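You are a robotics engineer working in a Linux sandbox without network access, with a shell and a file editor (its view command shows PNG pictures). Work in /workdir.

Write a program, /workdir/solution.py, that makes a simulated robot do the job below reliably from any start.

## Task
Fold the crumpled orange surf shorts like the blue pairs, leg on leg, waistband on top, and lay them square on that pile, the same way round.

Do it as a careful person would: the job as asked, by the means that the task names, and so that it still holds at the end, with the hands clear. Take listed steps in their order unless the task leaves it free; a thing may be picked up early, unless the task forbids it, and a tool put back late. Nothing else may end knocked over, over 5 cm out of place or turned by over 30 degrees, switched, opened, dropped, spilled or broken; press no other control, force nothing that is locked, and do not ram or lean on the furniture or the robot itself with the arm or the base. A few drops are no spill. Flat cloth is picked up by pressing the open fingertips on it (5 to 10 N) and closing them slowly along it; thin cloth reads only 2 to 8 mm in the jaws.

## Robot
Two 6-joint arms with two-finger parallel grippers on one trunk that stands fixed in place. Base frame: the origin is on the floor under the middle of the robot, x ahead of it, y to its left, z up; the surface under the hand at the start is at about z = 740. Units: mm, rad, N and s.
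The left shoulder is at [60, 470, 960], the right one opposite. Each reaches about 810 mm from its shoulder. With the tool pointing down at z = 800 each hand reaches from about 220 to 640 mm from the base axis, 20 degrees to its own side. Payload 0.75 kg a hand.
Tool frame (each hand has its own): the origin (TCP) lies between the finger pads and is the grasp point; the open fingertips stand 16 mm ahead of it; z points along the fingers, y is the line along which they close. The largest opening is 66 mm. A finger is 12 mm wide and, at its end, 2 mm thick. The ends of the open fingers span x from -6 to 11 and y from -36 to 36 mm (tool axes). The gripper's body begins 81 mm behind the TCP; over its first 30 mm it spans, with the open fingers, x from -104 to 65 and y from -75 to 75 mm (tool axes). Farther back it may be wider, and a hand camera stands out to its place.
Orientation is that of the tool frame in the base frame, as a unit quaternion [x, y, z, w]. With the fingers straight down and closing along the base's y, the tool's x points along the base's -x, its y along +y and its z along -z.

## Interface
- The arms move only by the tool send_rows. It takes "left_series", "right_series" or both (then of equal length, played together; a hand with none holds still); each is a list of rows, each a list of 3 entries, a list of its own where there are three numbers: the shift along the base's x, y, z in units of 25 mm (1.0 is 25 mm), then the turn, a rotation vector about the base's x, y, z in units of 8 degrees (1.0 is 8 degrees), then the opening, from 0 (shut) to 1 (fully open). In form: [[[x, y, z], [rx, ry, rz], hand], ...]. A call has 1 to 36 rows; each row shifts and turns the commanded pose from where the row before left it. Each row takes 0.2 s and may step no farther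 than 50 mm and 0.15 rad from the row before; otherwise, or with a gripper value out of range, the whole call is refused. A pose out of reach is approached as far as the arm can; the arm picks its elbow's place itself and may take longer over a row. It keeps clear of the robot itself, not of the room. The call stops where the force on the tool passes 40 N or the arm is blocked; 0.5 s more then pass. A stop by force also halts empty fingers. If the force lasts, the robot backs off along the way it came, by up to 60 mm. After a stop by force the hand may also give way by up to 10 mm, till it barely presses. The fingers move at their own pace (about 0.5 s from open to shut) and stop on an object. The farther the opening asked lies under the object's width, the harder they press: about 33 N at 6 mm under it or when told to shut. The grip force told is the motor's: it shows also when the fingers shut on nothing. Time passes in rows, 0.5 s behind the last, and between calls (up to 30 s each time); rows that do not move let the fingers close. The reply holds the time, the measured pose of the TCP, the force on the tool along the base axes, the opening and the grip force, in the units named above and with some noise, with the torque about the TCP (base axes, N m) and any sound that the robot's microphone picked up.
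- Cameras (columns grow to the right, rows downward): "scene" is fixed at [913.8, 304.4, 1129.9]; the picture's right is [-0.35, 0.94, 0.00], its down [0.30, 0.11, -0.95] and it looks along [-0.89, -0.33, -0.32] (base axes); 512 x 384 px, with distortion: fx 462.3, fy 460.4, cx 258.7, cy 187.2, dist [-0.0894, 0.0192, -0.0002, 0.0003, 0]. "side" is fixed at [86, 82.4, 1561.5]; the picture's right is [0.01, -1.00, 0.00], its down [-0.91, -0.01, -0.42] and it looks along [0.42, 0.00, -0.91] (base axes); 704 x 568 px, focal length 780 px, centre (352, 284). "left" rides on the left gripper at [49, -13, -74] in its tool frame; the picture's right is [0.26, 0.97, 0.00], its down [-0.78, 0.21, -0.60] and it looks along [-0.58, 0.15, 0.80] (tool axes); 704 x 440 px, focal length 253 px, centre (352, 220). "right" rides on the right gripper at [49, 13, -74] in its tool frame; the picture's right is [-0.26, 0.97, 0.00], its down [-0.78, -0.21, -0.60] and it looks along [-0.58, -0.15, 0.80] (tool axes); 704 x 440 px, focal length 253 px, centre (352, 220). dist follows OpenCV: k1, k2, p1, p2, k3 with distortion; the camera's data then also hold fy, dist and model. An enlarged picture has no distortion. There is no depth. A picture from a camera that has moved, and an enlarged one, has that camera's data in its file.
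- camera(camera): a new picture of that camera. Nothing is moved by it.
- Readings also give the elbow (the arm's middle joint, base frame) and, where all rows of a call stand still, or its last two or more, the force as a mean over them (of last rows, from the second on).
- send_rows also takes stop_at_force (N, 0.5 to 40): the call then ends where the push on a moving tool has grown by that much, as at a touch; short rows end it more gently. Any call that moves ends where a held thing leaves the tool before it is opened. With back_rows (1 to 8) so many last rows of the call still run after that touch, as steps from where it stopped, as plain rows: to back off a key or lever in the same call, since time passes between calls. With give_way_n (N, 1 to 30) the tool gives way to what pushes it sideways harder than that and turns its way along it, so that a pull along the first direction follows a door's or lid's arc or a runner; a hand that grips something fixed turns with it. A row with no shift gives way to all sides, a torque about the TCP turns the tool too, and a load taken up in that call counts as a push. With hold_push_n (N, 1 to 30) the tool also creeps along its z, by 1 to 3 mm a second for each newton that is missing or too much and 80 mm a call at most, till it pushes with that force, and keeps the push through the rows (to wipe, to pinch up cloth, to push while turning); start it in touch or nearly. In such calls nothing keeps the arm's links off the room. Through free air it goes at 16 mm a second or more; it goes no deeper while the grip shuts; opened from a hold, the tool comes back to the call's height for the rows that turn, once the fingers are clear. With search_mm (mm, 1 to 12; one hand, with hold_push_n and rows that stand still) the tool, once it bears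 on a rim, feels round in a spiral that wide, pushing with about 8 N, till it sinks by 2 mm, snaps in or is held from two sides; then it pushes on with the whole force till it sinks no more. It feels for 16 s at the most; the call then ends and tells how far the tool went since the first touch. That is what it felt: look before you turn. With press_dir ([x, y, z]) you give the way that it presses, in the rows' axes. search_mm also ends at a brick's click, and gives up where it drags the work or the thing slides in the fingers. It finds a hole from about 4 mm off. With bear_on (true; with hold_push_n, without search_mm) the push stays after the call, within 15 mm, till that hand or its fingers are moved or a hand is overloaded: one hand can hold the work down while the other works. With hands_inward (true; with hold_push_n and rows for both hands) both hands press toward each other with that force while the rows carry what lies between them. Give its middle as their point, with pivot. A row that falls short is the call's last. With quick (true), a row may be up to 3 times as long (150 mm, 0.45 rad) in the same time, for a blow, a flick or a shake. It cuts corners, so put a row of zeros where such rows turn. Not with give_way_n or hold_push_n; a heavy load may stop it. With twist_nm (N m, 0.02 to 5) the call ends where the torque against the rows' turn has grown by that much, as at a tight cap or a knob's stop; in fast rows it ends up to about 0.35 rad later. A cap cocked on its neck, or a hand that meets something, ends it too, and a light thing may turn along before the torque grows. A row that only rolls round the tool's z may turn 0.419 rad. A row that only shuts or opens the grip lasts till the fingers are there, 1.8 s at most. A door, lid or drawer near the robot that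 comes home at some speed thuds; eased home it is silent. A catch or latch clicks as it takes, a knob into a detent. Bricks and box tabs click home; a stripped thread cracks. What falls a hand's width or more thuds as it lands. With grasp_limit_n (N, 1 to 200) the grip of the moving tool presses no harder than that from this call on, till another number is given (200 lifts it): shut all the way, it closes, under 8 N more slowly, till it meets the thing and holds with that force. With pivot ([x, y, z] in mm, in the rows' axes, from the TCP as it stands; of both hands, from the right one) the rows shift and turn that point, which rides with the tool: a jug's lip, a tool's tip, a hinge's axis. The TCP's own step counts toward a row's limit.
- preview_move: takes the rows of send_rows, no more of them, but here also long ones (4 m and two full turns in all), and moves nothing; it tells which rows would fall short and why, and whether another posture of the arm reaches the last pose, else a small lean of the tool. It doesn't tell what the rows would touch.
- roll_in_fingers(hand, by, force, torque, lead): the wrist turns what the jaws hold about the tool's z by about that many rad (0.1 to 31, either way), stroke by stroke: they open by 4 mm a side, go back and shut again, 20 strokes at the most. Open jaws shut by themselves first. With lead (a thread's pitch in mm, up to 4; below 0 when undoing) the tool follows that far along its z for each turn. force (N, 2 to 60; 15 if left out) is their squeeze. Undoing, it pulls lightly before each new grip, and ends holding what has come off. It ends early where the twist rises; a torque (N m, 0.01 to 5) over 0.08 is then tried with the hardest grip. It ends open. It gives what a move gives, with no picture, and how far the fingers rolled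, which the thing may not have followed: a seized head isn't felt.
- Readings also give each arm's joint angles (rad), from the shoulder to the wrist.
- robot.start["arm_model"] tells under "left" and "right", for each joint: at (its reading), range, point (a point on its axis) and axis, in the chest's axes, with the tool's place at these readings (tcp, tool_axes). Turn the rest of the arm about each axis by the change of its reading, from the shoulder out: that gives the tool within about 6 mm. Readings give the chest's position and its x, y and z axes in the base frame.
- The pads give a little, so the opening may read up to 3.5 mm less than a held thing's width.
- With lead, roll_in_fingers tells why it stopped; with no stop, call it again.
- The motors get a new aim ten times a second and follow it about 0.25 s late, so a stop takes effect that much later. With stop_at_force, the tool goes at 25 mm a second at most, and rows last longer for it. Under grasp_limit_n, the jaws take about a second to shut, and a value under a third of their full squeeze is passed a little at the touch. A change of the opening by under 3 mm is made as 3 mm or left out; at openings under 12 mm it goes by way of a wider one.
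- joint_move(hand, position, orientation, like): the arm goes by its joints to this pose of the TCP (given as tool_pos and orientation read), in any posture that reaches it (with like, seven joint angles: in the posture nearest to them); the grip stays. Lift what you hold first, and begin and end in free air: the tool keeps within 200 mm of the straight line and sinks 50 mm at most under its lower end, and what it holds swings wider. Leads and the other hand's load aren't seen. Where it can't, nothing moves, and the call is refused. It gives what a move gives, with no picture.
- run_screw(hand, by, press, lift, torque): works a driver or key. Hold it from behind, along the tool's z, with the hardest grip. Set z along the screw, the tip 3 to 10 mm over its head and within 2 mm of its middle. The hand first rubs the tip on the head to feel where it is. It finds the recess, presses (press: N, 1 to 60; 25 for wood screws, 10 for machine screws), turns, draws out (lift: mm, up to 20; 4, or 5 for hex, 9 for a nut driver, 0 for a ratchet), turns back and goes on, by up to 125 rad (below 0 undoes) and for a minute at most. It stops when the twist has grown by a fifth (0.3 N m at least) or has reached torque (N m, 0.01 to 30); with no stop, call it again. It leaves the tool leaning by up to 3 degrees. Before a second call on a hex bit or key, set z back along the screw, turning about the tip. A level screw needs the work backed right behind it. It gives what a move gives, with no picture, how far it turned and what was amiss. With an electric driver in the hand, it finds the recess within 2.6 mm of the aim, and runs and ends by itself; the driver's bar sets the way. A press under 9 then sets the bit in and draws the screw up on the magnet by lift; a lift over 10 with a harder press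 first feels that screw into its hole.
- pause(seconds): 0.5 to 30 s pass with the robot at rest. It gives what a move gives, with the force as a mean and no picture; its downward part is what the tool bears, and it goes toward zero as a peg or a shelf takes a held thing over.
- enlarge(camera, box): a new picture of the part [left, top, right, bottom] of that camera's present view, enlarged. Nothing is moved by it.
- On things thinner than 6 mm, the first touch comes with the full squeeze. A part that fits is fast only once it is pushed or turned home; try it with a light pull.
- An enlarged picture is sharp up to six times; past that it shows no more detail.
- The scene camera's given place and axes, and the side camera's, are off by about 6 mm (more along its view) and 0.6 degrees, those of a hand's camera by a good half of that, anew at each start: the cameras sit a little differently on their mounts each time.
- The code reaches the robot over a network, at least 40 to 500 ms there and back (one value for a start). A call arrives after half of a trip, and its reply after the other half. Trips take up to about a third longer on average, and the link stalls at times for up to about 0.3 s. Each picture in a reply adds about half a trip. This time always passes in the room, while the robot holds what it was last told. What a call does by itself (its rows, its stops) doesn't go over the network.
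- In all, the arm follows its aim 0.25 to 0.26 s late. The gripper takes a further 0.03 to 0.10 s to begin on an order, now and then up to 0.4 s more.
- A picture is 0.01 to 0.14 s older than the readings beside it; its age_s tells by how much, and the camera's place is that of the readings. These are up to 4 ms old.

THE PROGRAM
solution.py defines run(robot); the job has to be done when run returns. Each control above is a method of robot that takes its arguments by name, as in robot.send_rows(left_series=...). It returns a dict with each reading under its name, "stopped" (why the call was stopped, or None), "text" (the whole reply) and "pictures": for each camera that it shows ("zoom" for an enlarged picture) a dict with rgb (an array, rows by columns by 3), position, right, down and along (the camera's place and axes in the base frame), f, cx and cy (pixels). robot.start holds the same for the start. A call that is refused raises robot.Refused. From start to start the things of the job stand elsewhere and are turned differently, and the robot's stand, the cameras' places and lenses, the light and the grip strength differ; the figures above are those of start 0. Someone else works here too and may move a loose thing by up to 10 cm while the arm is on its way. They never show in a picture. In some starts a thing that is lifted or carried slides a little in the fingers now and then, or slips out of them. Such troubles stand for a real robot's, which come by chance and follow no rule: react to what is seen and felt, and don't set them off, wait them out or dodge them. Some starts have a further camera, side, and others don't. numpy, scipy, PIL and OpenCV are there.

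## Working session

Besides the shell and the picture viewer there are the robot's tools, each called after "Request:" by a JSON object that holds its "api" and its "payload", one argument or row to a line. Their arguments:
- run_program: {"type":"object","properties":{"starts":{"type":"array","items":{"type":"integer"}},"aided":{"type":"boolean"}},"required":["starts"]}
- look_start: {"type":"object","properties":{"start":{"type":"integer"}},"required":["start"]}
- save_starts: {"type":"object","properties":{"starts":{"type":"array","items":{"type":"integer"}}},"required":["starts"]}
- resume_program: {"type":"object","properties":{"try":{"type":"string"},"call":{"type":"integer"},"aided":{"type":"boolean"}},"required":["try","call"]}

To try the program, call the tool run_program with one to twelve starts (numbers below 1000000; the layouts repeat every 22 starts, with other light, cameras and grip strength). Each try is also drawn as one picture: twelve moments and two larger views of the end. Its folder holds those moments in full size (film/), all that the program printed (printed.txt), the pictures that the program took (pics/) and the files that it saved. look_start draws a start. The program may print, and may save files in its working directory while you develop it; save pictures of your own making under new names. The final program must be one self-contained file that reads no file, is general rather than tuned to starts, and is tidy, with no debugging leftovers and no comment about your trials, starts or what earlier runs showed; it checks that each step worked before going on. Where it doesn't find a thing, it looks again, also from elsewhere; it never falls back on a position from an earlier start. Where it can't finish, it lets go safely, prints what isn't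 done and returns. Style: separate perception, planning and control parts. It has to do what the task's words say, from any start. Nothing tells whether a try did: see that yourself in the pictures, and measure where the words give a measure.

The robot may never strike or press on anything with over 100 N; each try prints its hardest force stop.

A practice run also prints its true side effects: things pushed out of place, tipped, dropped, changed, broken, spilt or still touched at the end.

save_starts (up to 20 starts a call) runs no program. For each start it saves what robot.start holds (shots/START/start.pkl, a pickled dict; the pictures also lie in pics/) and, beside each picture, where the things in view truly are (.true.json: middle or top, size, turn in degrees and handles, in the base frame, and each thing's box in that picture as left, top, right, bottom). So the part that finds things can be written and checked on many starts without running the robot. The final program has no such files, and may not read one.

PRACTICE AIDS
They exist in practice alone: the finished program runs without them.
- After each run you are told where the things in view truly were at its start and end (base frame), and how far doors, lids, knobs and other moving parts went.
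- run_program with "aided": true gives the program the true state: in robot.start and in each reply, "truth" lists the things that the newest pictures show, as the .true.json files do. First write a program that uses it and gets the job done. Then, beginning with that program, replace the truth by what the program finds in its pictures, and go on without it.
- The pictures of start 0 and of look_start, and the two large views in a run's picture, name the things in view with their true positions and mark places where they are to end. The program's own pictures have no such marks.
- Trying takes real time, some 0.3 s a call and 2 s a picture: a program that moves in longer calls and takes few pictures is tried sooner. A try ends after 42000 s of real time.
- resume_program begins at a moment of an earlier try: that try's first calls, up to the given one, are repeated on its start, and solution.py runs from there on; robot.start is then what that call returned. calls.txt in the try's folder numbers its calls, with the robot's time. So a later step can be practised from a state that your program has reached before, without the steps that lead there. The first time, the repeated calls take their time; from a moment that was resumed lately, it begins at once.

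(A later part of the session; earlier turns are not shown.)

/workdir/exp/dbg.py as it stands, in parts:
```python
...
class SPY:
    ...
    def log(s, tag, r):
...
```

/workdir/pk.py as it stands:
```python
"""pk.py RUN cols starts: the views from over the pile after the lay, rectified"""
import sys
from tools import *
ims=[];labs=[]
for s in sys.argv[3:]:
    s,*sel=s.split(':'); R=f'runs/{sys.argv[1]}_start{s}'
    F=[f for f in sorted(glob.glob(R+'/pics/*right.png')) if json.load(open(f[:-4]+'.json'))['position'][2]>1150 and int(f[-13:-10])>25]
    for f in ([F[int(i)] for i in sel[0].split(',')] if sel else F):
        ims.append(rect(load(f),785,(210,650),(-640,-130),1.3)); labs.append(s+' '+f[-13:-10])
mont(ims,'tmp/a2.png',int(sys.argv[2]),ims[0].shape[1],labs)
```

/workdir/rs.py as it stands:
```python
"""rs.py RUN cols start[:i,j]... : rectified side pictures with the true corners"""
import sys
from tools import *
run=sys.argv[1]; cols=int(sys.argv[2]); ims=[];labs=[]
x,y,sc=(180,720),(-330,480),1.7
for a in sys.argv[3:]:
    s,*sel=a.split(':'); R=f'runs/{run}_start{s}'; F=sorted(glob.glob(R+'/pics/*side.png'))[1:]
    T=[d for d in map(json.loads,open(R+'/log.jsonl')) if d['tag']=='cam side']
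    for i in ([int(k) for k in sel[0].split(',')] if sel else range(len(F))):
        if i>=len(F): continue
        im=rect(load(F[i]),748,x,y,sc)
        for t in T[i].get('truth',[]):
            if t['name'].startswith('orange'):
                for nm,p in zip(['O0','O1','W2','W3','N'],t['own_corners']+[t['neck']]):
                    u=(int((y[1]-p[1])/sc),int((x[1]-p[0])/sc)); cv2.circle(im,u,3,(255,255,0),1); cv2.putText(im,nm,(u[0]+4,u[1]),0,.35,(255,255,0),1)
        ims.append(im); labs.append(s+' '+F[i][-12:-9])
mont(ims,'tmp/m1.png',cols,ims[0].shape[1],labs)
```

```bash
cd /workdir && python rs.py 032 4 1 2 6 7 9 13 14 15 20 21 4 19 2>&1 | tail -3; python pk.py 032 4 1 2 6 7 9 13 14 15 20 21 2>&1 | tail -3; cat runs/032_start*/printed.txt | cut -c1-1200; df -h /workdir | tail -1; nproc
```

```text
variant 3; watched -9 6 266 -16; pile err 6 5 , 7 -3 cam 1; | d 19 (-1 1 2) 4.1 shut 42.0 [4.1, 4.5]; up 43.5 [4.1, 4.5]; held 50.5 [4.0, 4.7]; dO 32 dW 15; top err 10 CH 283 554 -45; CH 277.0 559.0 lean 0 2 -1; F 4 6 16 shut 62.6 [6.5, 6.7]; up 64.3 [3.2, 6.5]; hang 66.9 [3.2, 6.3]; [ 42 -152, 46 -174, -85 -237, -93 -226, -249 -182 ] down 71.6 [3.2, 6.3];  pred 42 saw 48 C 26 99 N 211 -103 / 233 -87 6.5 h 203 248 via 107 227 end 9 235
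 pred 18 saw 24 C 11 30 N 250 -78 / 268 -56 6.3 h 110 236 via 59 264 end 10 232
 pred 15 saw 9 C -8 26 N 265 -19 / 261 -15 6.5 h 58 261 via 42 255 end 27 249
 pred 5 saw 6 C -9 21 N 267 -7 / 261 -4 6.3 h 42 258 via 34 253 end 27 248
 pred 6 saw 4 C -11 17 N 268 -4 / 262 1 66.1 
seen -12 314 -18 307 | O0 177 286, O1 194 280, W2 287 170, W3 280 171, N 262 1 top 816 t 87.4; variant 7; watched 2 -41 264 -62; pile err 8 9 , 2 -1 cam 2; drag -21 -162 moved -21 -131 turn 9 warp -14 9, -9 -2, -7 -2, 16 14, 14 -20; | d 19 (-1 2 -3) 4.6 shut 56.7 [4.6, 6.1]; up 58.2 [4.6, 5.3]; held 65.5 [4.6, 4.9]; dO 19 dW 8; top err 22 CH 338 607 -37; CH 330.0 621.0 lean 0 19 -14; F -0 1 15 shut 78.3 [8.4, 7.2]; up 80.0 [2.3, 4.6]; hang 82.7 [2.3, 4.2]; [ 39 -160, -265 -200, -185 -232, -91 -207, -262 -152 ] down 87.9 [2.3, 4.2];  pred 42 saw 28 C 28 -31 N 209 -128 / 232 -90 4.6 h 215 246 via 173 336 end 74 341
 pred 27 saw 28 C 16 -24 N 199 -122 / 271 10 4.2 h 170 336 via 81 365 end -7 394
 pred 10 saw 15 C 12 -37 N 234 -96 / 276 82 4.6 h 88 366 via 53 420 end -10 414
 pred 16 saw 28 C -19 -6 N 130 -85 / 257 147 4.2 h 53 420 via -18 368 end -97 406
 pred 2 saw -8 C -6 -41 N 268 -2 / 247 169 4.2 h -18 377 via 63 368 end 108 436
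 pred 5 saw -8 C -6 -41 N 268 -1 / 247 169 4.2 h 57 368 via 120 354 end 161 403
 pred -1 saw -8 C -6 -41 N 268 0 / 247 168 66.1 
seen -60 273 -75 427 | O0 93 433, O1 34 -34, W2 281 -11, W3 240 351, N 247 168 top 823 t 111.1; variant 8; watched -17 2 269 -23; pile err 9 7 , 11 -4 cam 2; drag 13 -119 moved 15 -99 turn 6 warp -4 4, -2 -2, -0 1, 1 6, 5 -9; | d 19 (-3 0 -3) 4.8 shut 59.0 [4.8, 5.3]; up 60.5 [4.5, 5.3]; held 67.5 [4.5, 5.3]; dO 41 dW 9; top err 1 CH 265 540 -82; CH 256.0 539.0 lean 0 0 -0; F 2 1 16 shut 80.9 [6.4, 7.0]; up 82.6 [2.2, 6.7]; hang 85.7 [2.2, 6.4]; [ 16 -131, 19 -200, -60 -222, -53 -212, -229 -194 ] down 90.7 [2.2, 5.9];  pred 42 saw 39 C 43 83 N 237 -75 / 255 -64 5.9 h 199 248 via 117 205 end 28 231
 pred 12 saw 20 C 47 20 N 276 -62 / 286 -48 5.9 h 120 215 via 69 193 end 18 212
 pred 4 saw -1 C 54 -32 N 307 -26 / 301 -27 5.9 h 70 193 via 63 223 end 32 231
 pred 4 saw -3 C 44 -19 N 309 -6 / 291 -16 5.9 h 63 218 via 47 228 end 32 239
 pred -3 saw -5 C 35 -10 N 304 15 / 281 1 5.9 h 47 228 via 39 232 end 30 236
 pred -5 saw -8 C 33 -13 N 301 26 / 277 11 66.1 
seen 9 304 -14 267 | O0 140 231, O1 224 231, W2 259 176, W3 271 189, N 277 11 top 829 t 109.7; variant 2; watched -12 -28 245 -44; pile err 6 4 , 7 -2 cam 2; | d 19 (2 2 4) 8.0 shut 36.2 [3.2, 7.2]; up 37.6 [3.2, 7.0]; held 44.6 [3.2, 8.0]; dO 60 dW 22; top err 25 CH 267 533 -94; CH 280.0 551.0 lean 0 0 -0; F -0 0 17 shut 56.1 [6.6, 9.0]; up 57.8 [3.6, 8.4]; hang 60.4 [3.6, 8.2]; [ 17 -102, 39 -183, -97 -231, -98 -212, -251 -160 ] down 65.3 [3.6, 8.0];  pred 42 saw 55 C 18 138 N 173 -83 / 207 -75 8.0 h 197 247 via 101 262 end 16 214
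 pred 27 saw 33 C -13 101 N 208 -40 / 237 -32 8.0 h 102 269 via 44 258 end 13 207
 pred 15 saw 16 C -21 66 N 231 -6 / 243 -1 7.8 h 45 261 via 16 244 end 16 210
 pred 6 saw 8 C -22 46 N 237 8 / 246 13 7.8 h 15 244 via 15 226 end 15 209
 pred 5 saw 8 C -24 46 N 236 8 / 247 13 7.6 h 13 228 via 15 211 end 18 194
 pred 5 saw 8 C -23 44 N 237 8 / 247 13 7.8 h 13 211 via 17 196 end 22 180
 pred 6 saw 8 C -23 45 N 237 8 / 247 13 66.0 
seen -28 290 -4 280 | O0 97 224, O1 166 284, W2 274 176, W3 264 177, N 247 13 top 838 t 83.7; variant 9; watched 3 21 277 -6; pile err 1 20 , 6 8 cam 3; drag 1 -118 moved 22 -107 turn 2 warp -10 1, -2 -2, -2 -3, 10 9, 4 -5; | d 19 (-4 2 -3) 6.5 shut 49.7 [6.5, 4.4]; up 51.1 [6.3, 4.2]; !58 t=58.1 stopped in row 29 (left  the held thing left the tool; the commanded pose is now the measured one; held 59.8 [0.0, 4.0]; dO 23 dW 16; top err 7 CH 355 636 -112; CH 349.0 623.0 lean 0 9 -5; PILE MOVED 70 -3 -4; F 6 2 15 shut 70.6 [8.0, 8.2]; PILE MOVED 71 -19 -19; up 72.7 [4.2, 6.5]; hang 75.3 [4.2, 6.5]; [ 11 -127, -3 -183, -89 -227, -107 -223, -264 -154 ] down 79.8 [4.2, 6.3]; PILE MOVED 78 -5 -12; PILE MOVED 79 -19 -22;  pred 42 saw 43 C 13 88 N 220 -108 / 201 -183 6.3 h 191 247 via 102 244 end 13 241
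 pred 18 saw 19 C 10 33 N 263 -53 / 262 -138 6.3 h 108 250 via 65 250 end 24 241
 pred 9 saw 9 C 7 17 N 267 -24 / 275 -106 6.3 h 66 250 via 47 248 end 28 246
 pred 4 saw 4 C 6 13 N 268 -8 / 279 -91 6.3 h 46 249 via 37 247 end 28 244
 pred 4 saw 1 C 1 5 N 267 0 / 281 -81 65.7 
seen 3 309 -0 280 | O0 149 174, O1 239 122, W2 296 101, W3 325 96, N 281 -81 top 822 t 95.0; variant 4; watched 5 13 277 -10; pile err 12 3 , 9 -6 cam 4; drag 0 -124 moved -5 -96 turn 7 warp -5 4, -0 -3, -1 1, 1 7, 5 -10; | d 19 (0 2 1) 4.8 shut 70.3 [4.8, 4.9]; up 72.0 [4.8, 4.9]; held 80.0 [4.5, 4.9]; dO 33 dW 10; top err -4 CH 293 569 -86; CH 278.0 556.0 lean 0 0 -0; F -3 -4 17 shut 95.3 [11.6, 7.0]; up 97.2 [10.8, 6.2]; hang 100.1 [10.1, 6.1]; [ 39 -150, 32 -186, -86 -230, -73 -225, -239 -178 ] down 106.0 [9.1, 6.1]; PILE MOVED 78 -3 -6;  pred 42 saw 47 C 27 98 N 210 -99 / 229 -90 6.1 h 195 247 via 102 228 end 7 227
 pred 19 saw 27 C 20 39 N 249 -76 / 263 -66 6.0 h 105 235 via 51 223 end -4 216
 pred 11 saw 10 C 16 -4 N 268 -50 / 276 -37 6.1 h 51 224 via 34 245 end 6 240
 pred 10 saw 8 C -3 9 N 259 -29 / 260 -25 6.1 h 33 241 via 23 244 end 12 247
 pred 8 saw 5 C -10 9 N 260 -14 / 253 -14 66.0 
seen -9 290 -13 287 | O0 170 255, O1 204 250, W2 274 148, W3 277 163, N 253 -14 top 811 t 126.4; variant 10; watched -17 9 275 -12; pile err -0 5 , 1 -1 cam 1; drag 13 -193 moved 20 -178 turn 4 warp -5 3, -2 -1, 1 -0, 4 2, 1 -5; | d 19 (-0 1 1) 4.3 shut 51.3 [4.3, 4.7]; up 52.7 [4.3, 4.7]; held 59.5 [4.0, 4.7]; dO 30 dW 16; top err 1 CH 280 553 -49; CH 275.0 552.0 lean 0 0 -0; F 1 -0 15 shut 71.9 [3.6, 8.6]; up 73.5 [3.6, 7.9]; hang 76.2 [3.6, 7.9]; [ 22 -143, 37 -180, -74 -234, -84 -223, -246 -178 ] down 81.1 [3.6, 7.6];  pred 42 saw 45 C 12 106 N 210 -93 / 205 -90 7.6 h 194 249 via 108 254 end 24 234
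 pred 21 saw 26 C -2 69 N 243 -53 / 239 -52 7.6 h 114 261 via 67 242 end 18 228
 pred 11 saw 15 C -5 35 N 259 -36 / 249 -42 7.6 h 67 243 via 36 250 end 16 225
 pred 9 saw 3 C -8 15 N 275 -2 / 249 -21 7.6 h 36 249 via 31 245 end 26 242
 pred 3 saw 2 C -9 11 N 275 2 / 249 -18 65.9 
seen -22 296 -23 289 | O0 158 226, O1 200 255, W2 267 166, W3 270 158, N 249 -18 top 815 t 96.8; variant 11; watched -34 21 247 -10; pile err 15 10 , 12 -6 cam 3; drag 0 -86 moved 3 -70 turn 5 warp -5 2, -2 1, 2 -0, 4 2, 1 -4; | d 19 (1 2 -1) 4.0 shut 52.5 [4.0, 4.0]; up 53.9 [4.0, 4.0]; held 60.7 [3.6, 4.0]; dO 26 dW 15; top err -7 CH 270 539 -66; CH 276.0 562.0 lean 0 0 -0; F 2 1 13 shut 72.3 [6.8, 6.8]; up 74.0 [5.4, 4.3]; hang 76.6 [5.4, 4.3]; [ 38 -133, 2 -193, -114 -239, -98 -239, -270 -186 ] down 81.5 [5.0, 4.0];  pred 42 saw 44 C 28 83 N 236 -114 / 246 -103 4.0 h 206 247 via 107 216 end 8 244
 pred 13 saw 27 C 24 26 N 267 -98 / 277 -83 4.0 h 113 225 via 51 214 end -12 221
 pred 9 saw 7 C 32 -37 N 295 -68 / 300 -54 4.0 h 51 213 via 40 253 end -0 263
 pred 12 saw 5 C 6 -21 N 281 -44 / 278 -33 4.0 h 38 248 via 28 267 end 18 286
 pred 7 saw 5 C -8 -4 N 272 -28 / 263 -19 4.0 h 28 267 via 22 277 end 17 286
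 pred 5 saw 4 C -17 7 N 266 -11 / 251 -7 65.9 
seen -26 306 -24 320 | O0 142 281, O1 201 243, W2 272 150, W3 279 169, N 251 -7 top 813 t 98.5; variant 5; watched -17 27 263 14; pile err -6 2 , -1 5 cam 5; drag -23 -74 moved -12 -54 turn 4 warp -6 5, -0 -2, -0 -2, 6 4, 2 -5; | d 19 (-0 3 -8) 7.0 shut 61.1 [7.0, 5.2]; up 62.7 [6.8, 4.5]; held 70.3 [5.8, 4.5]; dO 165 dW 82; variant 1; watched 12 -15 298 -28; pile err -12 10 , 1 10 cam 5; | d 19 (-7 1 -4) 4.5 shut 58.3 [4.5, 3.8]; up 59.9 [4.5, 3.8]; held 67.3 [3.8, 3.8]; dO 28 dW 8; top err -0 CH 250 530 -40; CH 241.0 528.0 lean 0 0 -0; !72 t=81.6 left hand out of reach,  row 3 (row 3: the arm would meet the robot's body; short by 4.0 mm and 0.0 ; !73 t=83.1 left hand out of reach,  row 1 (row 1: the arm would meet the robot's body; short by 13.0 mm and 0.0; !74 t=84.5 stopped in row 3 (right  the force on the tool passed its limit at 40 N (the readings are from after; F 4 4 2 shut 84.5 [12.2, 21.0]; up 86.2 [15.4, 20.6]; hang 89.0 [0.0, 0.0]; [ -73 -243, -104 -228, -80 -239, -87 -211, -249 -213 ] down 94.6 [0.0, 0.0];  pred 42 saw 27 C -24 -47 N 256 -191 / 16 -449 0.0 h 216 254 via 178 367 end 60 387
 pred 29 saw 27 C -24 -47 N 257 -192 / 16 -449 0.0 h 177 364 via 64 401 end -40 460
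 pred 6 saw 27 C -24 -47 N 256 -191 / 16 -449 0.0 h 68 403 via -56 345 end -165 427
 pred -11 saw 27 C -24 -47 N 256 -191 / 16 -449 0.0 h -56 347 via -136 257 end -253 285
!91 t=113.2 right hand out of reach, row 7 (row 7: the arm would meet the robot's body; short by 20.0 mm and 0.1; !92 t=114.2 right hand out of reach, row 1 (row 1: the arm would meet the robot's body; short by 24.0 mm and 0.1; !93 t=115.2 right hand out of reach, row 1 (row 1: the arm would meet the robot's body; short by 21.0 mm and 0.1;  pred -8 saw 27 C -24 -47 N 256 -191 / 16 -449 0.0 h -97 303 via -157 219 end -259 231
!95 t=116.8 right hand out of reach, row 1 (row 1: the arm would meet the robot's body; short by 10.0 mm and 0.1; !96 t=117.8 right hand out of reach, row 1 (row 1: the arm would meet the robot's body; short by 42.0 mm and 0.1; !97 t=118.7 right hand out of reach, row 1 (row 1: the arm would meet the robot's body; short by 29.0 mm and 0.0; !98 t=119.8 right hand out of reach, row 1 (row 1: the arm would meet the robot's body; short by 42.0 mm and 0.0; !99 t=120.8 right hand out of reach, row 1 (row 1: the arm would meet the robot's body; short by 34.0 mm and 0.0;  pred -2 saw 27 C -23 -46 N 256 -191 / 16 -449 0.0 h -98 302 via -157 217 end -260 229
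!101 t=122.2 right hand out of reach, row 1 (row 1: the arm would meet the robot's body; short by 10.0 mm and 0.1; !102 t=123.2 right hand out of reach, row 1 (row 1: the arm would meet the robot's body; short by 42.0 mm and 0.1; !103 t=124.2 right hand out of reach, row 1 (row 1: the arm would meet the robot's body; short by 31.0 mm and 0.0; !104 t=125.2 right hand out of reach, row 1 (row 1: the arm would meet the robot's body; short by 41.0 mm and 0.0; !105 t=126.2 right hand out of reach, row 1 (row 1: the arm would meet the robot's body; short by 35.0 mm and 0.0; !106 t=127.4 right hand out of reach, row 1 (row 1: the arm would meet the robot's body; short by 44.0 mm and 0.0; !107 t=128.9 right hand out of reach, row 1 (row 1: the arm would meet the robot's body; short by 46.0 mm and 0.0; !108 t=130.4 right hand out of reach, row 1 (row 1: the arm would meet the robot's body; short by 49.0 mm and 0.0;  pred -2 saw 27 C -23 -45 N 256 -189 / 16 -449 66.1 Traceback (most recent call last):
  File "<frozen runpy>", line 203, in _run_module_as_main
  File "<frozen runpy>", line 88, in _run_code
  File "solution.py", line 814, in run
    job.lay(job.take_across()); job.packet()
                                ~~~~~~~~~~^^
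  File "solution.py", line 781, in packet
    rim = outline(s.arms.look(RIGHT, s.pile_turn), orange, s.pile.place(120, 140, 782), 100); CHECK_PACKET(s, rim); return rim
                                                                                              ~~~~~~~~~~~~^^^^^^^^
  File "solution.py", line 871, in CHECK_PACKET
    t = DBG['spy'].tr; m = s.pile.measure(rim); print('\nseen' if not DBG.get('seen') else 'seen', I([m[:, 0].min(), m[:, 0].max(), m[:, 1].min(), m[:, 1].max()]), end=' ')
                           ~~~~~~~~~~~~~~^^^^^
  File "solution.py", line 283, in measure
    return (points - self.near) @ np.array([heading(self.turn), heading(self.turn - 90)]).T
            ~~~~~~~^~~~~~~~~~~
TypeError: unsupported operand type(s) for -: 'NoneType' and 'float'
variant 0; watched -19 -22 238 -41; pile err 9 2 , 7 -6 cam 3; | d 19 (-5 -0 -4) 4.8 shut 51.4 [4.8, 8.5]; up 53.4 [4.8, 5.3]; held 60.7 [4.5, 5.3]; dO 28 dW 43; top err 0 CH 244 485 -69; CH 244.0 503.0 lean 0 0 -0; F 0 0 18 shut 73.6 [3.4, 7.7]; up 75.3 [3.3, 7.6]; hang 78.3 [3.3, 7.3]; [ 36 -173, 23 -207, -67 -223, -46 -218, -217 -186 ] down 83.5 [3.3, 7.0];  pred 42 saw 47 C 32 126 N 211 -65 / 251 -59 7.0 h 183 247 via 102 222 end 21 197
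 pred 22 saw 30 C 23 75 N 236 -48 / 274 -35 6.9 h 106 230 via 59 202 end 9 179
 pred 14 saw 16 C 20 31 N 250 -37 / 283 -21 6.8 h 57 204 via 25 209 end 6 182
 pred 9 saw 4 C 11 7 N 260 -9 / 276 -3 6.8 h 25 206 via 20 207 end 15 208
 pred 4 saw 2 C 9 4 N 261 -4 / 275 1 65.6 
seen -1 286 -21 247 | O0 186 241, O1 227 220, W2 258 162, W3 262 181, N 275 1 top 823 t 101.2; variant 6; watched -1 2 264 -26; pile err 1 20 , 6 5 cam 5; drag -1 -93 moved 15 -81 turn 3 warp -9 4, -1 -3, -2 -4, 9 8, 3 -5; | d 19 (2 2 6) 3.8 shut 55.9 [3.8, 3.8]; up 57.4 [3.8, 3.8]; held 64.9 [3.4, 3.8]; dO 28 dW 21; top err 7 CH 282 553 -35; CH 280.0 562.0 lean 0 5 -4; F -1 0 15 shut 79.0 [3.6, 7.6]; up 80.8 [3.4, 7.1]; hang 83.5 [3.4, 7.1]; [ 42 -144, 25 -193, -111 -238, -118 -238, -272 -181 ] down 88.8 [3.4, 6.9];  pred 42 saw 56 C -5 98 N 145 -122 / 169 -115 6.9 h 200 247 via 99 282 end -5 257
 pred 28 saw 34 C -36 80 N 180 -66 / 202 -53 6.9 h 103 289 via 47 303 end 7 260
 pred 20 saw 19 C -49 61 N 194 -22 / 204 -16 6.9 h 47 304 via 40 291 end 33 279
 pred 15 saw 17 C -49 54 N 196 -22 / 204 -16 6.7 h 39 293 via 38 284 end 37 274
 pred 17 saw 16 C -48 50 N 196 -22 / 204 -16 65.5 
seen -37 297 -16 348 | O0 146 300, O1 193 277, W2 257 143, W3 263 148, N 204 -16 top 819 t 106.6; 
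/dev/vda        252G  2.3G   79G   3% /
2
```

View /workdir/tmp/m1.png

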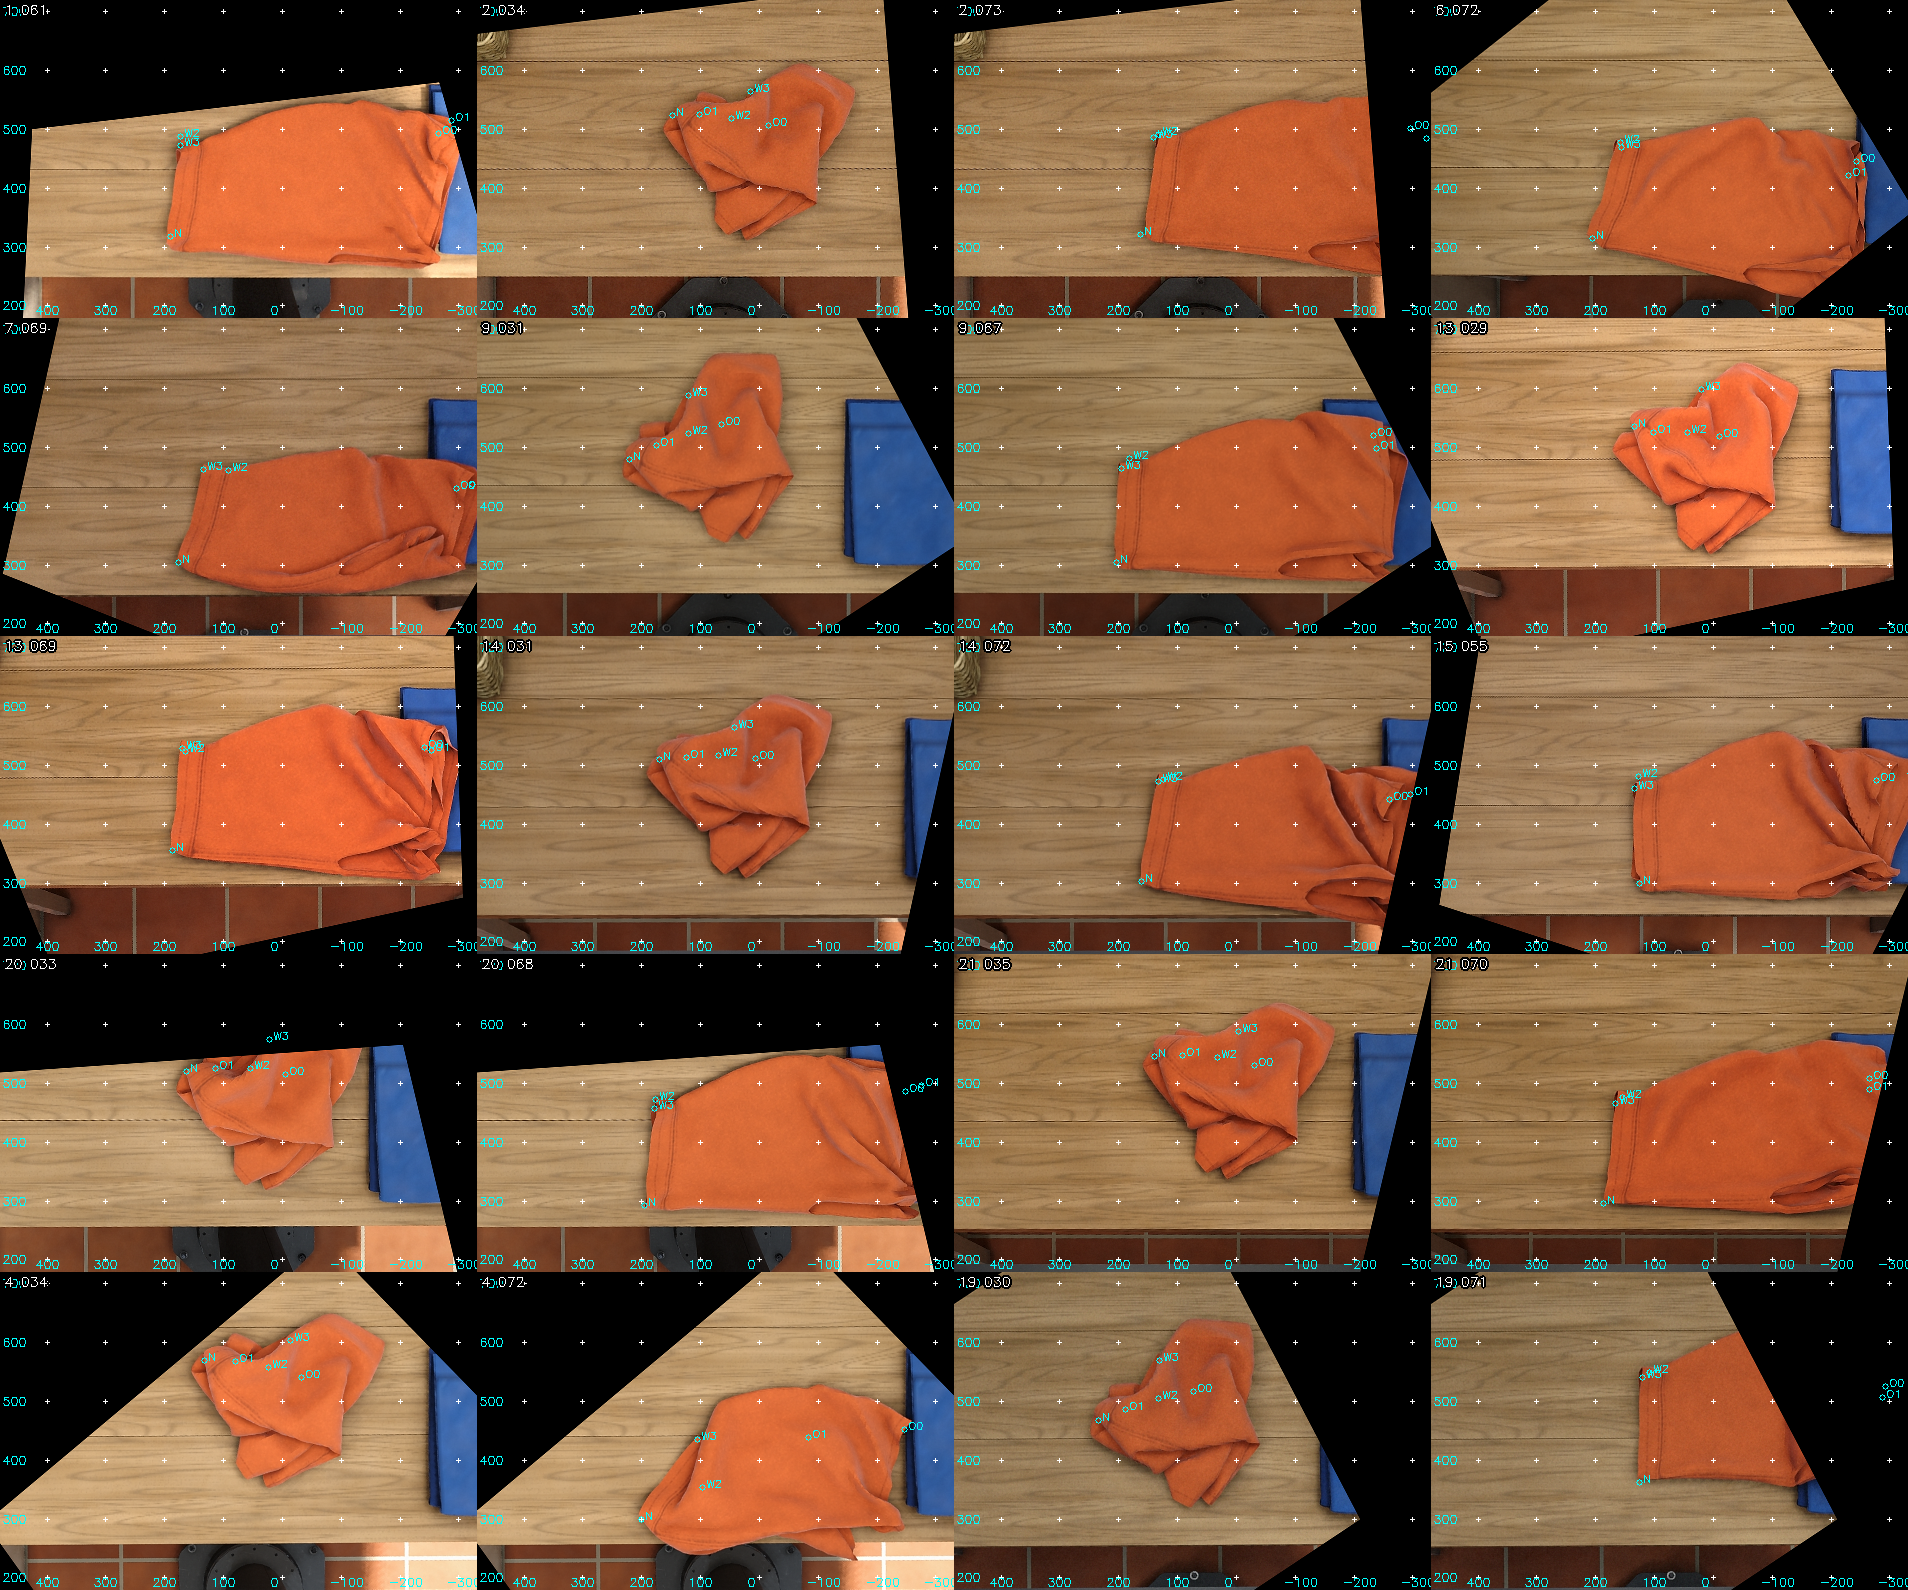

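View /workdir/tmp/a2.png

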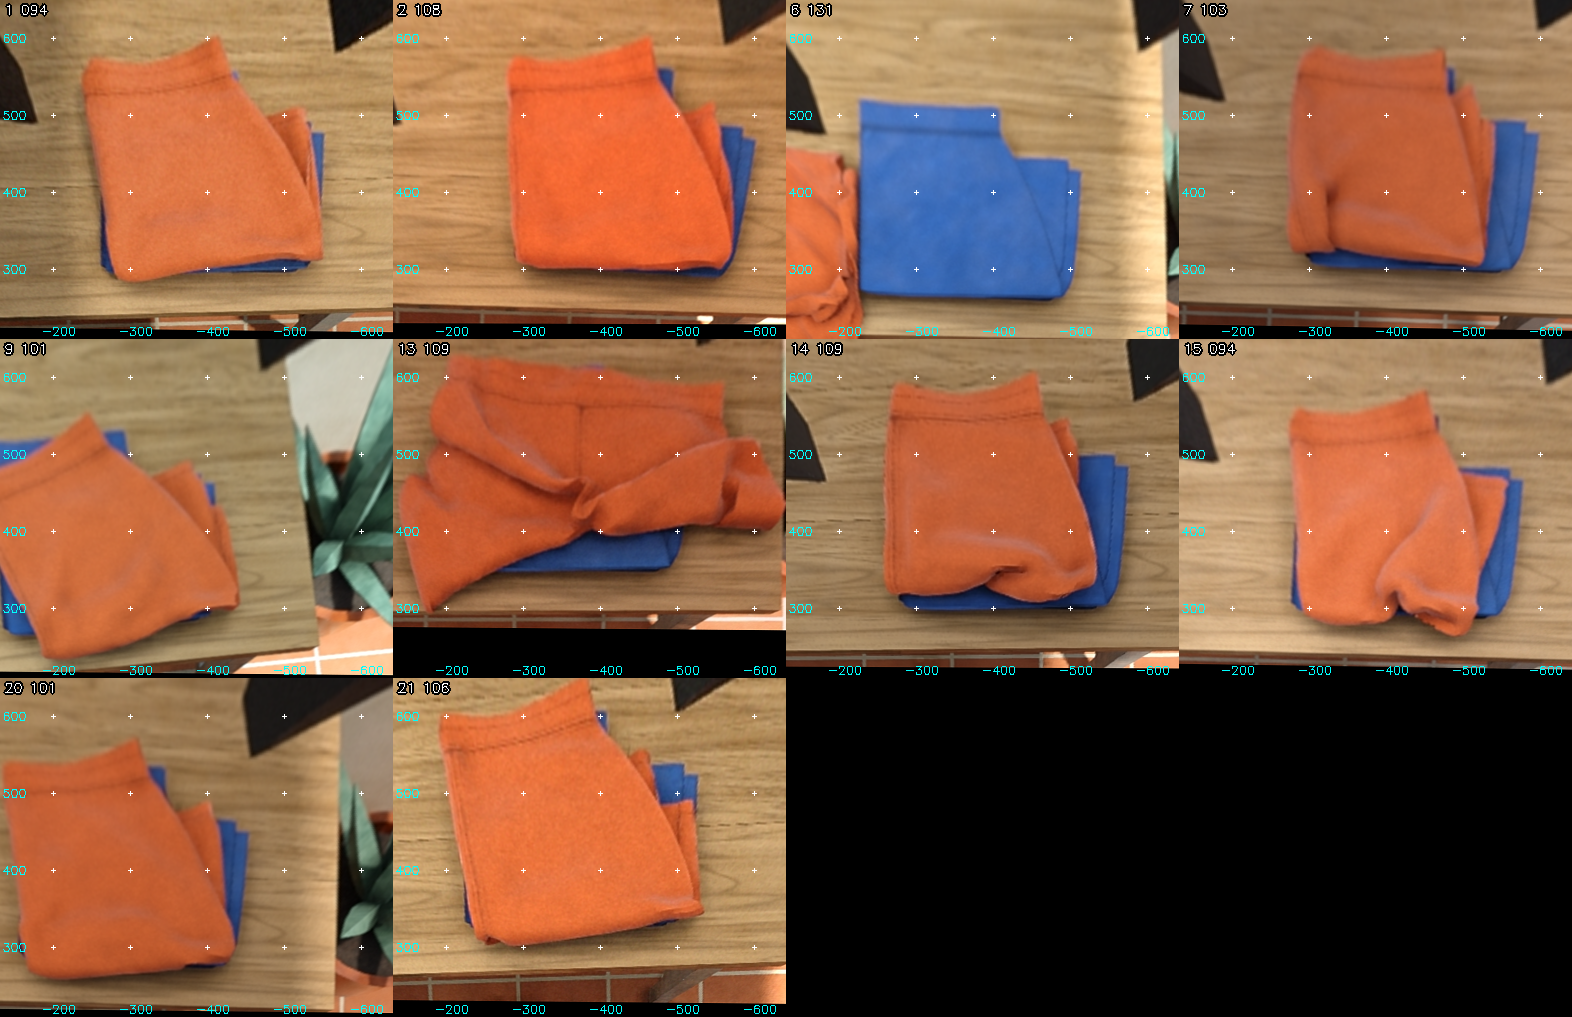

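View /workdir/start0/pics/000_side.png

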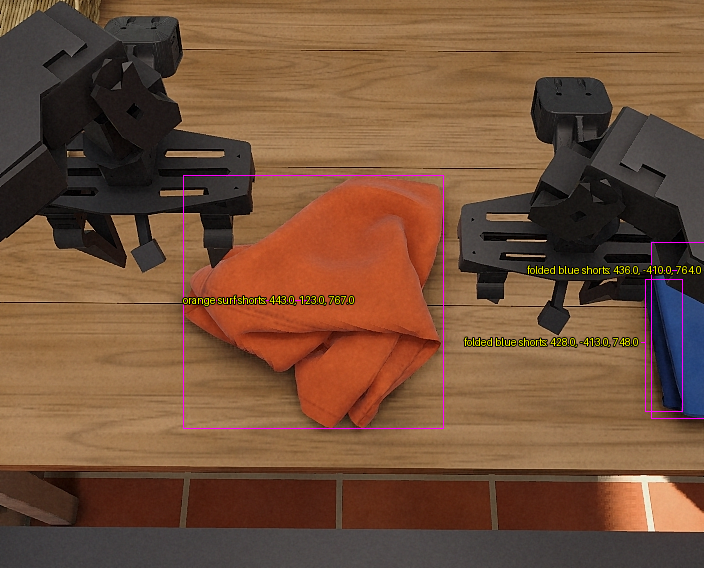

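```bash
cd /workdir && python - <<'E'
import json
L=[json.loads(l) for l in open('runs/032_start2/log.jsonl')]
d=[x for x in L if x.get('truth')][-1]
for t in d['truth']: print(json.dumps(t))
print([k for k in L[-2]])
E
ls runs/032_start2 runs/032_start2/film; cat tw.py vw.py; cat lg2.py; cat mont.py
```

```text
{"name": "orange surf shorts", "centre": [414.0, -378.0, 784.0], "corners": [[299.0, -263.0, 788.0], [298.0, -528.0, 782.0], [571.0, -425.0, 800.0], [554.0, -240.0, 778.0]], "top_z": 811.0, "own_corners": [[461.0, -514.0, 774.0], [495.0, -510.0, 784.0], [568.0, -410.0, 776.0], [571.0, -425.0, 800.0]], "lies_open": 0.29, "neck": [553.0, -248.0, 793.0]}
['stopped', 'taken', 'truth', 'tag', 'call', 'aim']
runs/032_start2:
calls.txt
film
film.png
log.jsonl
pics
printed.txt
solution.py

runs/032_start2/film:
00_0s.png
01_11s.png
02_23s.png
03_38s.png
04_50s.png
05_61s.png
06_67s.png
07_80s.png
08_95s.png
09_106s.png
10_119s.png
11_128s.png
"""tw.py RUN starts: true points through the tow, in the true pile's frame"""
import sys,json,numpy as np
from scipy.spatial.transform import Rotation as Rot
I=lambda v:' '.join('%4.0f'%x for x in v)
hd=lambda a:np.array([np.cos(np.radians(a)),np.sin(np.radians(a))])
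for s in sys.argv[2:]:
    L=[json.loads(l) for l in open(f'runs/{sys.argv[1]}_start{s}/log.jsonl')]
    b=next(t for d in L for t in d.get('truth',[]) if 'blue' in t['name'] and t['centre'][2]>758); a=b['yaw']+90
    n=np.array(b['centre'][:2])-139*hd(a)+158.5*hd(a+90); M=lambda p:(np.array(p)[...,:2]-n)@np.array([hd(a),hd(a-90)]).T
    print('==',s); h=None; out=[]
    for d in L:
        if 'right_tool_pos' in d: h=np.array(d['right_tool_pos'])+16*Rot.from_quat(d['right_orientation']).as_matrix()[:,2]; op=d['right_opening']
        t=[x for x in d.get('truth',[]) if x['name'].startswith('orange')]
        if t and t[0]['centre'][1]<n[1]+60 and t[0]['top_z']<900:
            t=t[0]; c=M(t['corners']); o=M(t['own_corners']); N=M(t['neck'])
            out.append(f"h {I(M(h)) if op<20 else '  -    - '} | box {' ,'.join(I(q) for q in c)} | O {I(o[0])},{I(o[1])} W {I((o[2]+o[3])/2)} N {I(N)} | mid {I(M(t['centre']))} open {t['lies_open']}")
    print('\n'.join(dict.fromkeys(out)))
import glob,json
exec(''.join(open(f).read() for f in sorted(glob.glob('src/[a-c]_*.py'))))
from mont import mont
CAM={LEFT:([49,-13,-74],[[.26,.97,0],[-.78,.21,-.6],[-.58,.15,.8]]),RIGHT:([49,13,-74],[[-.26,.97,0],[-.78,-.21,-.6],[-.58,-.15,.8]])}
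def show(pose,polys):
    pose=pose.in_reach(); A=pose.axes; p,ax=CAM[pose.hand]; pos=pose.tip-16*A[:,2]+A@p; ax=np.array(ax)@A.T
    v=View(dict(rgb=np.zeros((440,704,3)),position=pos,right=ax[0],down=ax[1],along=ax[2],f=253,cx=352,cy=220))
    im=cv2.imread(f'start0/pics/000_{pose.hand}.png')
    for P in polys: cv2.polylines(im,[v.pixels(np.array(P,float)).astype(np.int32)],True,(0,255,0),1)
    print(pose.hand,'cam',pos.round(),'out',round(pose.out),round(pose.across),pose.reachable()); return im
P=Pile(np.array([297.,-252,764]),np.array([575.,-252,770]))
pile=[P.place(a,b,770) for a,b in[(0,0),(278,0),(278,185),(200,210),(200,317),(0,275)]]
half=[(300,225,750),(485,215,750),(585,-130,750),(570,-250,750),(290,-240,750)]
pk=[P.place(a,b,770) for a,b in[(20,40),(250,-90),(340,80),(130,290)]]
ims=[show(Pose(RIGHT,np.array([215.,-90,1190]),15).pointing_at(np.array([385.,-20,760])),[pile,half]),
 show(Pose(RIGHT,np.array([240.,-90,1200]),15).pointing_at(np.array([430.,-20,760])),[pile,half]),
 show(Pose(LEFT,P.place(-50,-45,1080),-30).pointing_at(P.place(150,150,770)),[pile,pk]),
 show(Pose(LEFT,P.place(-40,-50,1070),-50).pointing_at(P.place(110,190,770)),[pile,pk])]
mont(ims,'tmp/a1.png',2,600,list('abcd'))
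# height of N against its place across the pile; repeatability of the watch view
import collections; Z=collections.defaultdict(list)
for f in glob.glob('runs/0[23]2_start*/log.jsonl'):
    L=[json.loads(l) for l in open(f)]; b=next(t for d in L for t in d.get('truth',[]) if 'blue' in t['name'] and t['centre'][2]>758)
    for d in L:
        for t in d.get('truth',[]):
            if t['name'].startswith('orange') and t['top_z']<900 and t['centre'][1]<b['centre'][1]+200: Z[int((b['centre'][1]+158-t['neck'][1])//20)*20].append(t['neck'][2])
print([(k,int(np.median(v)),int(np.std(v))) for k,v in sorted(Z.items())])
from tools import load
for s in (1,2,7,14,15,20,21):
    F=sorted(glob.glob(f'runs/032_start{s}/pics/*left.png')); G=[f for f in F if np.linalg.norm(load(f)['position']-load(F[-1])['position'])<40]
    print(s,[find_pile(View(load(f)),np.array([436,-380,0.])).near[:2].round() if i==0 else PILE_NEAR.close_up(View(load(f)),find_pile(View(load(G[0])),np.array([436,-380,0.])).near,0)[:2].round() for i,f in enumerate(G[:3])])
"""lg2.py RUN start from to"""
import sys,json,numpy as np
from scipy.spatial.transform import Rotation as Rot
def tip(d,h): return np.array(d[h+'_tool_pos'])+16*Rot.from_quat(d[h+'_orientation']).as_matrix()[:,2]
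I=lambda v:' '.join('%.0f'%x for x in v)
last=None
for l in open(f'runs/{sys.argv[1]}_start{sys.argv[2]}/log.jsonl'):
    d=json.loads(l); i=d['call']
    if not int(sys.argv[3])<=i<=int(sys.argv[4]): continue
    s=f"{i} {d['tag']} {d.get('time','')}"; show=False
    if 'left_tool_pos' in d and 'aim' in d:
        show=True
        for h in('left','right'): s+=f" | {I(tip(d,h))} aim {I(d['aim'][h][:6])} o{d[h+'_opening']} F {I(d[h+'_force'])}"
    t=[x for x in d.get('truth',[]) if x['name'].startswith('orange')]
    if t and t[0]['own_corners']+[t[0]['neck']]!=last: t=t[0]; last=t['own_corners']+[t['neck']]; show=True; s+=' || '+', '.join(n+' '+I(p) for n,p in zip(['O0','O1','W2','W3','N'],last))+' top %.0f'%t['top_z']
    if show: print(s)
import sys,cv2,numpy as np
def mont(files,out,cols=4,w=480,labels=None):
    ims=[]
    for i,f in enumerate(files):
        im=cv2.imread(f) if isinstance(f,str) else f
        if im is None: im=np.zeros((100,100,3),np.uint8)
        im=cv2.resize(im,(w,int(im.shape[0]*w/im.shape[1])),interpolation=cv2.INTER_AREA)
        lab=labels[i] if labels else (f if isinstance(f,str) else str(i))
        cv2.putText(im,str(lab)[-40:],(4,14),0,0.45,(0,0,0),3);cv2.putText(im,str(lab)[-40:],(4,14),0,0.45,(255,255,255),1)
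        ims.append(im)
    h=max(i.shape[0] for i in ims)
    rows=(len(ims)+cols-1)//cols
    o=np.zeros((rows*h,cols*w,3),np.uint8)
    for i,im in enumerate(ims): o[i//cols*h:i//cols*h+im.shape[0],i%cols*w:i%cols*w+w]=im
    cv2.imwrite(out,o)
if __name__=='__main__':
    mont(sys.argv[4:],sys.argv[1],int(sys.argv[2]),int(sys.argv[3]))
```

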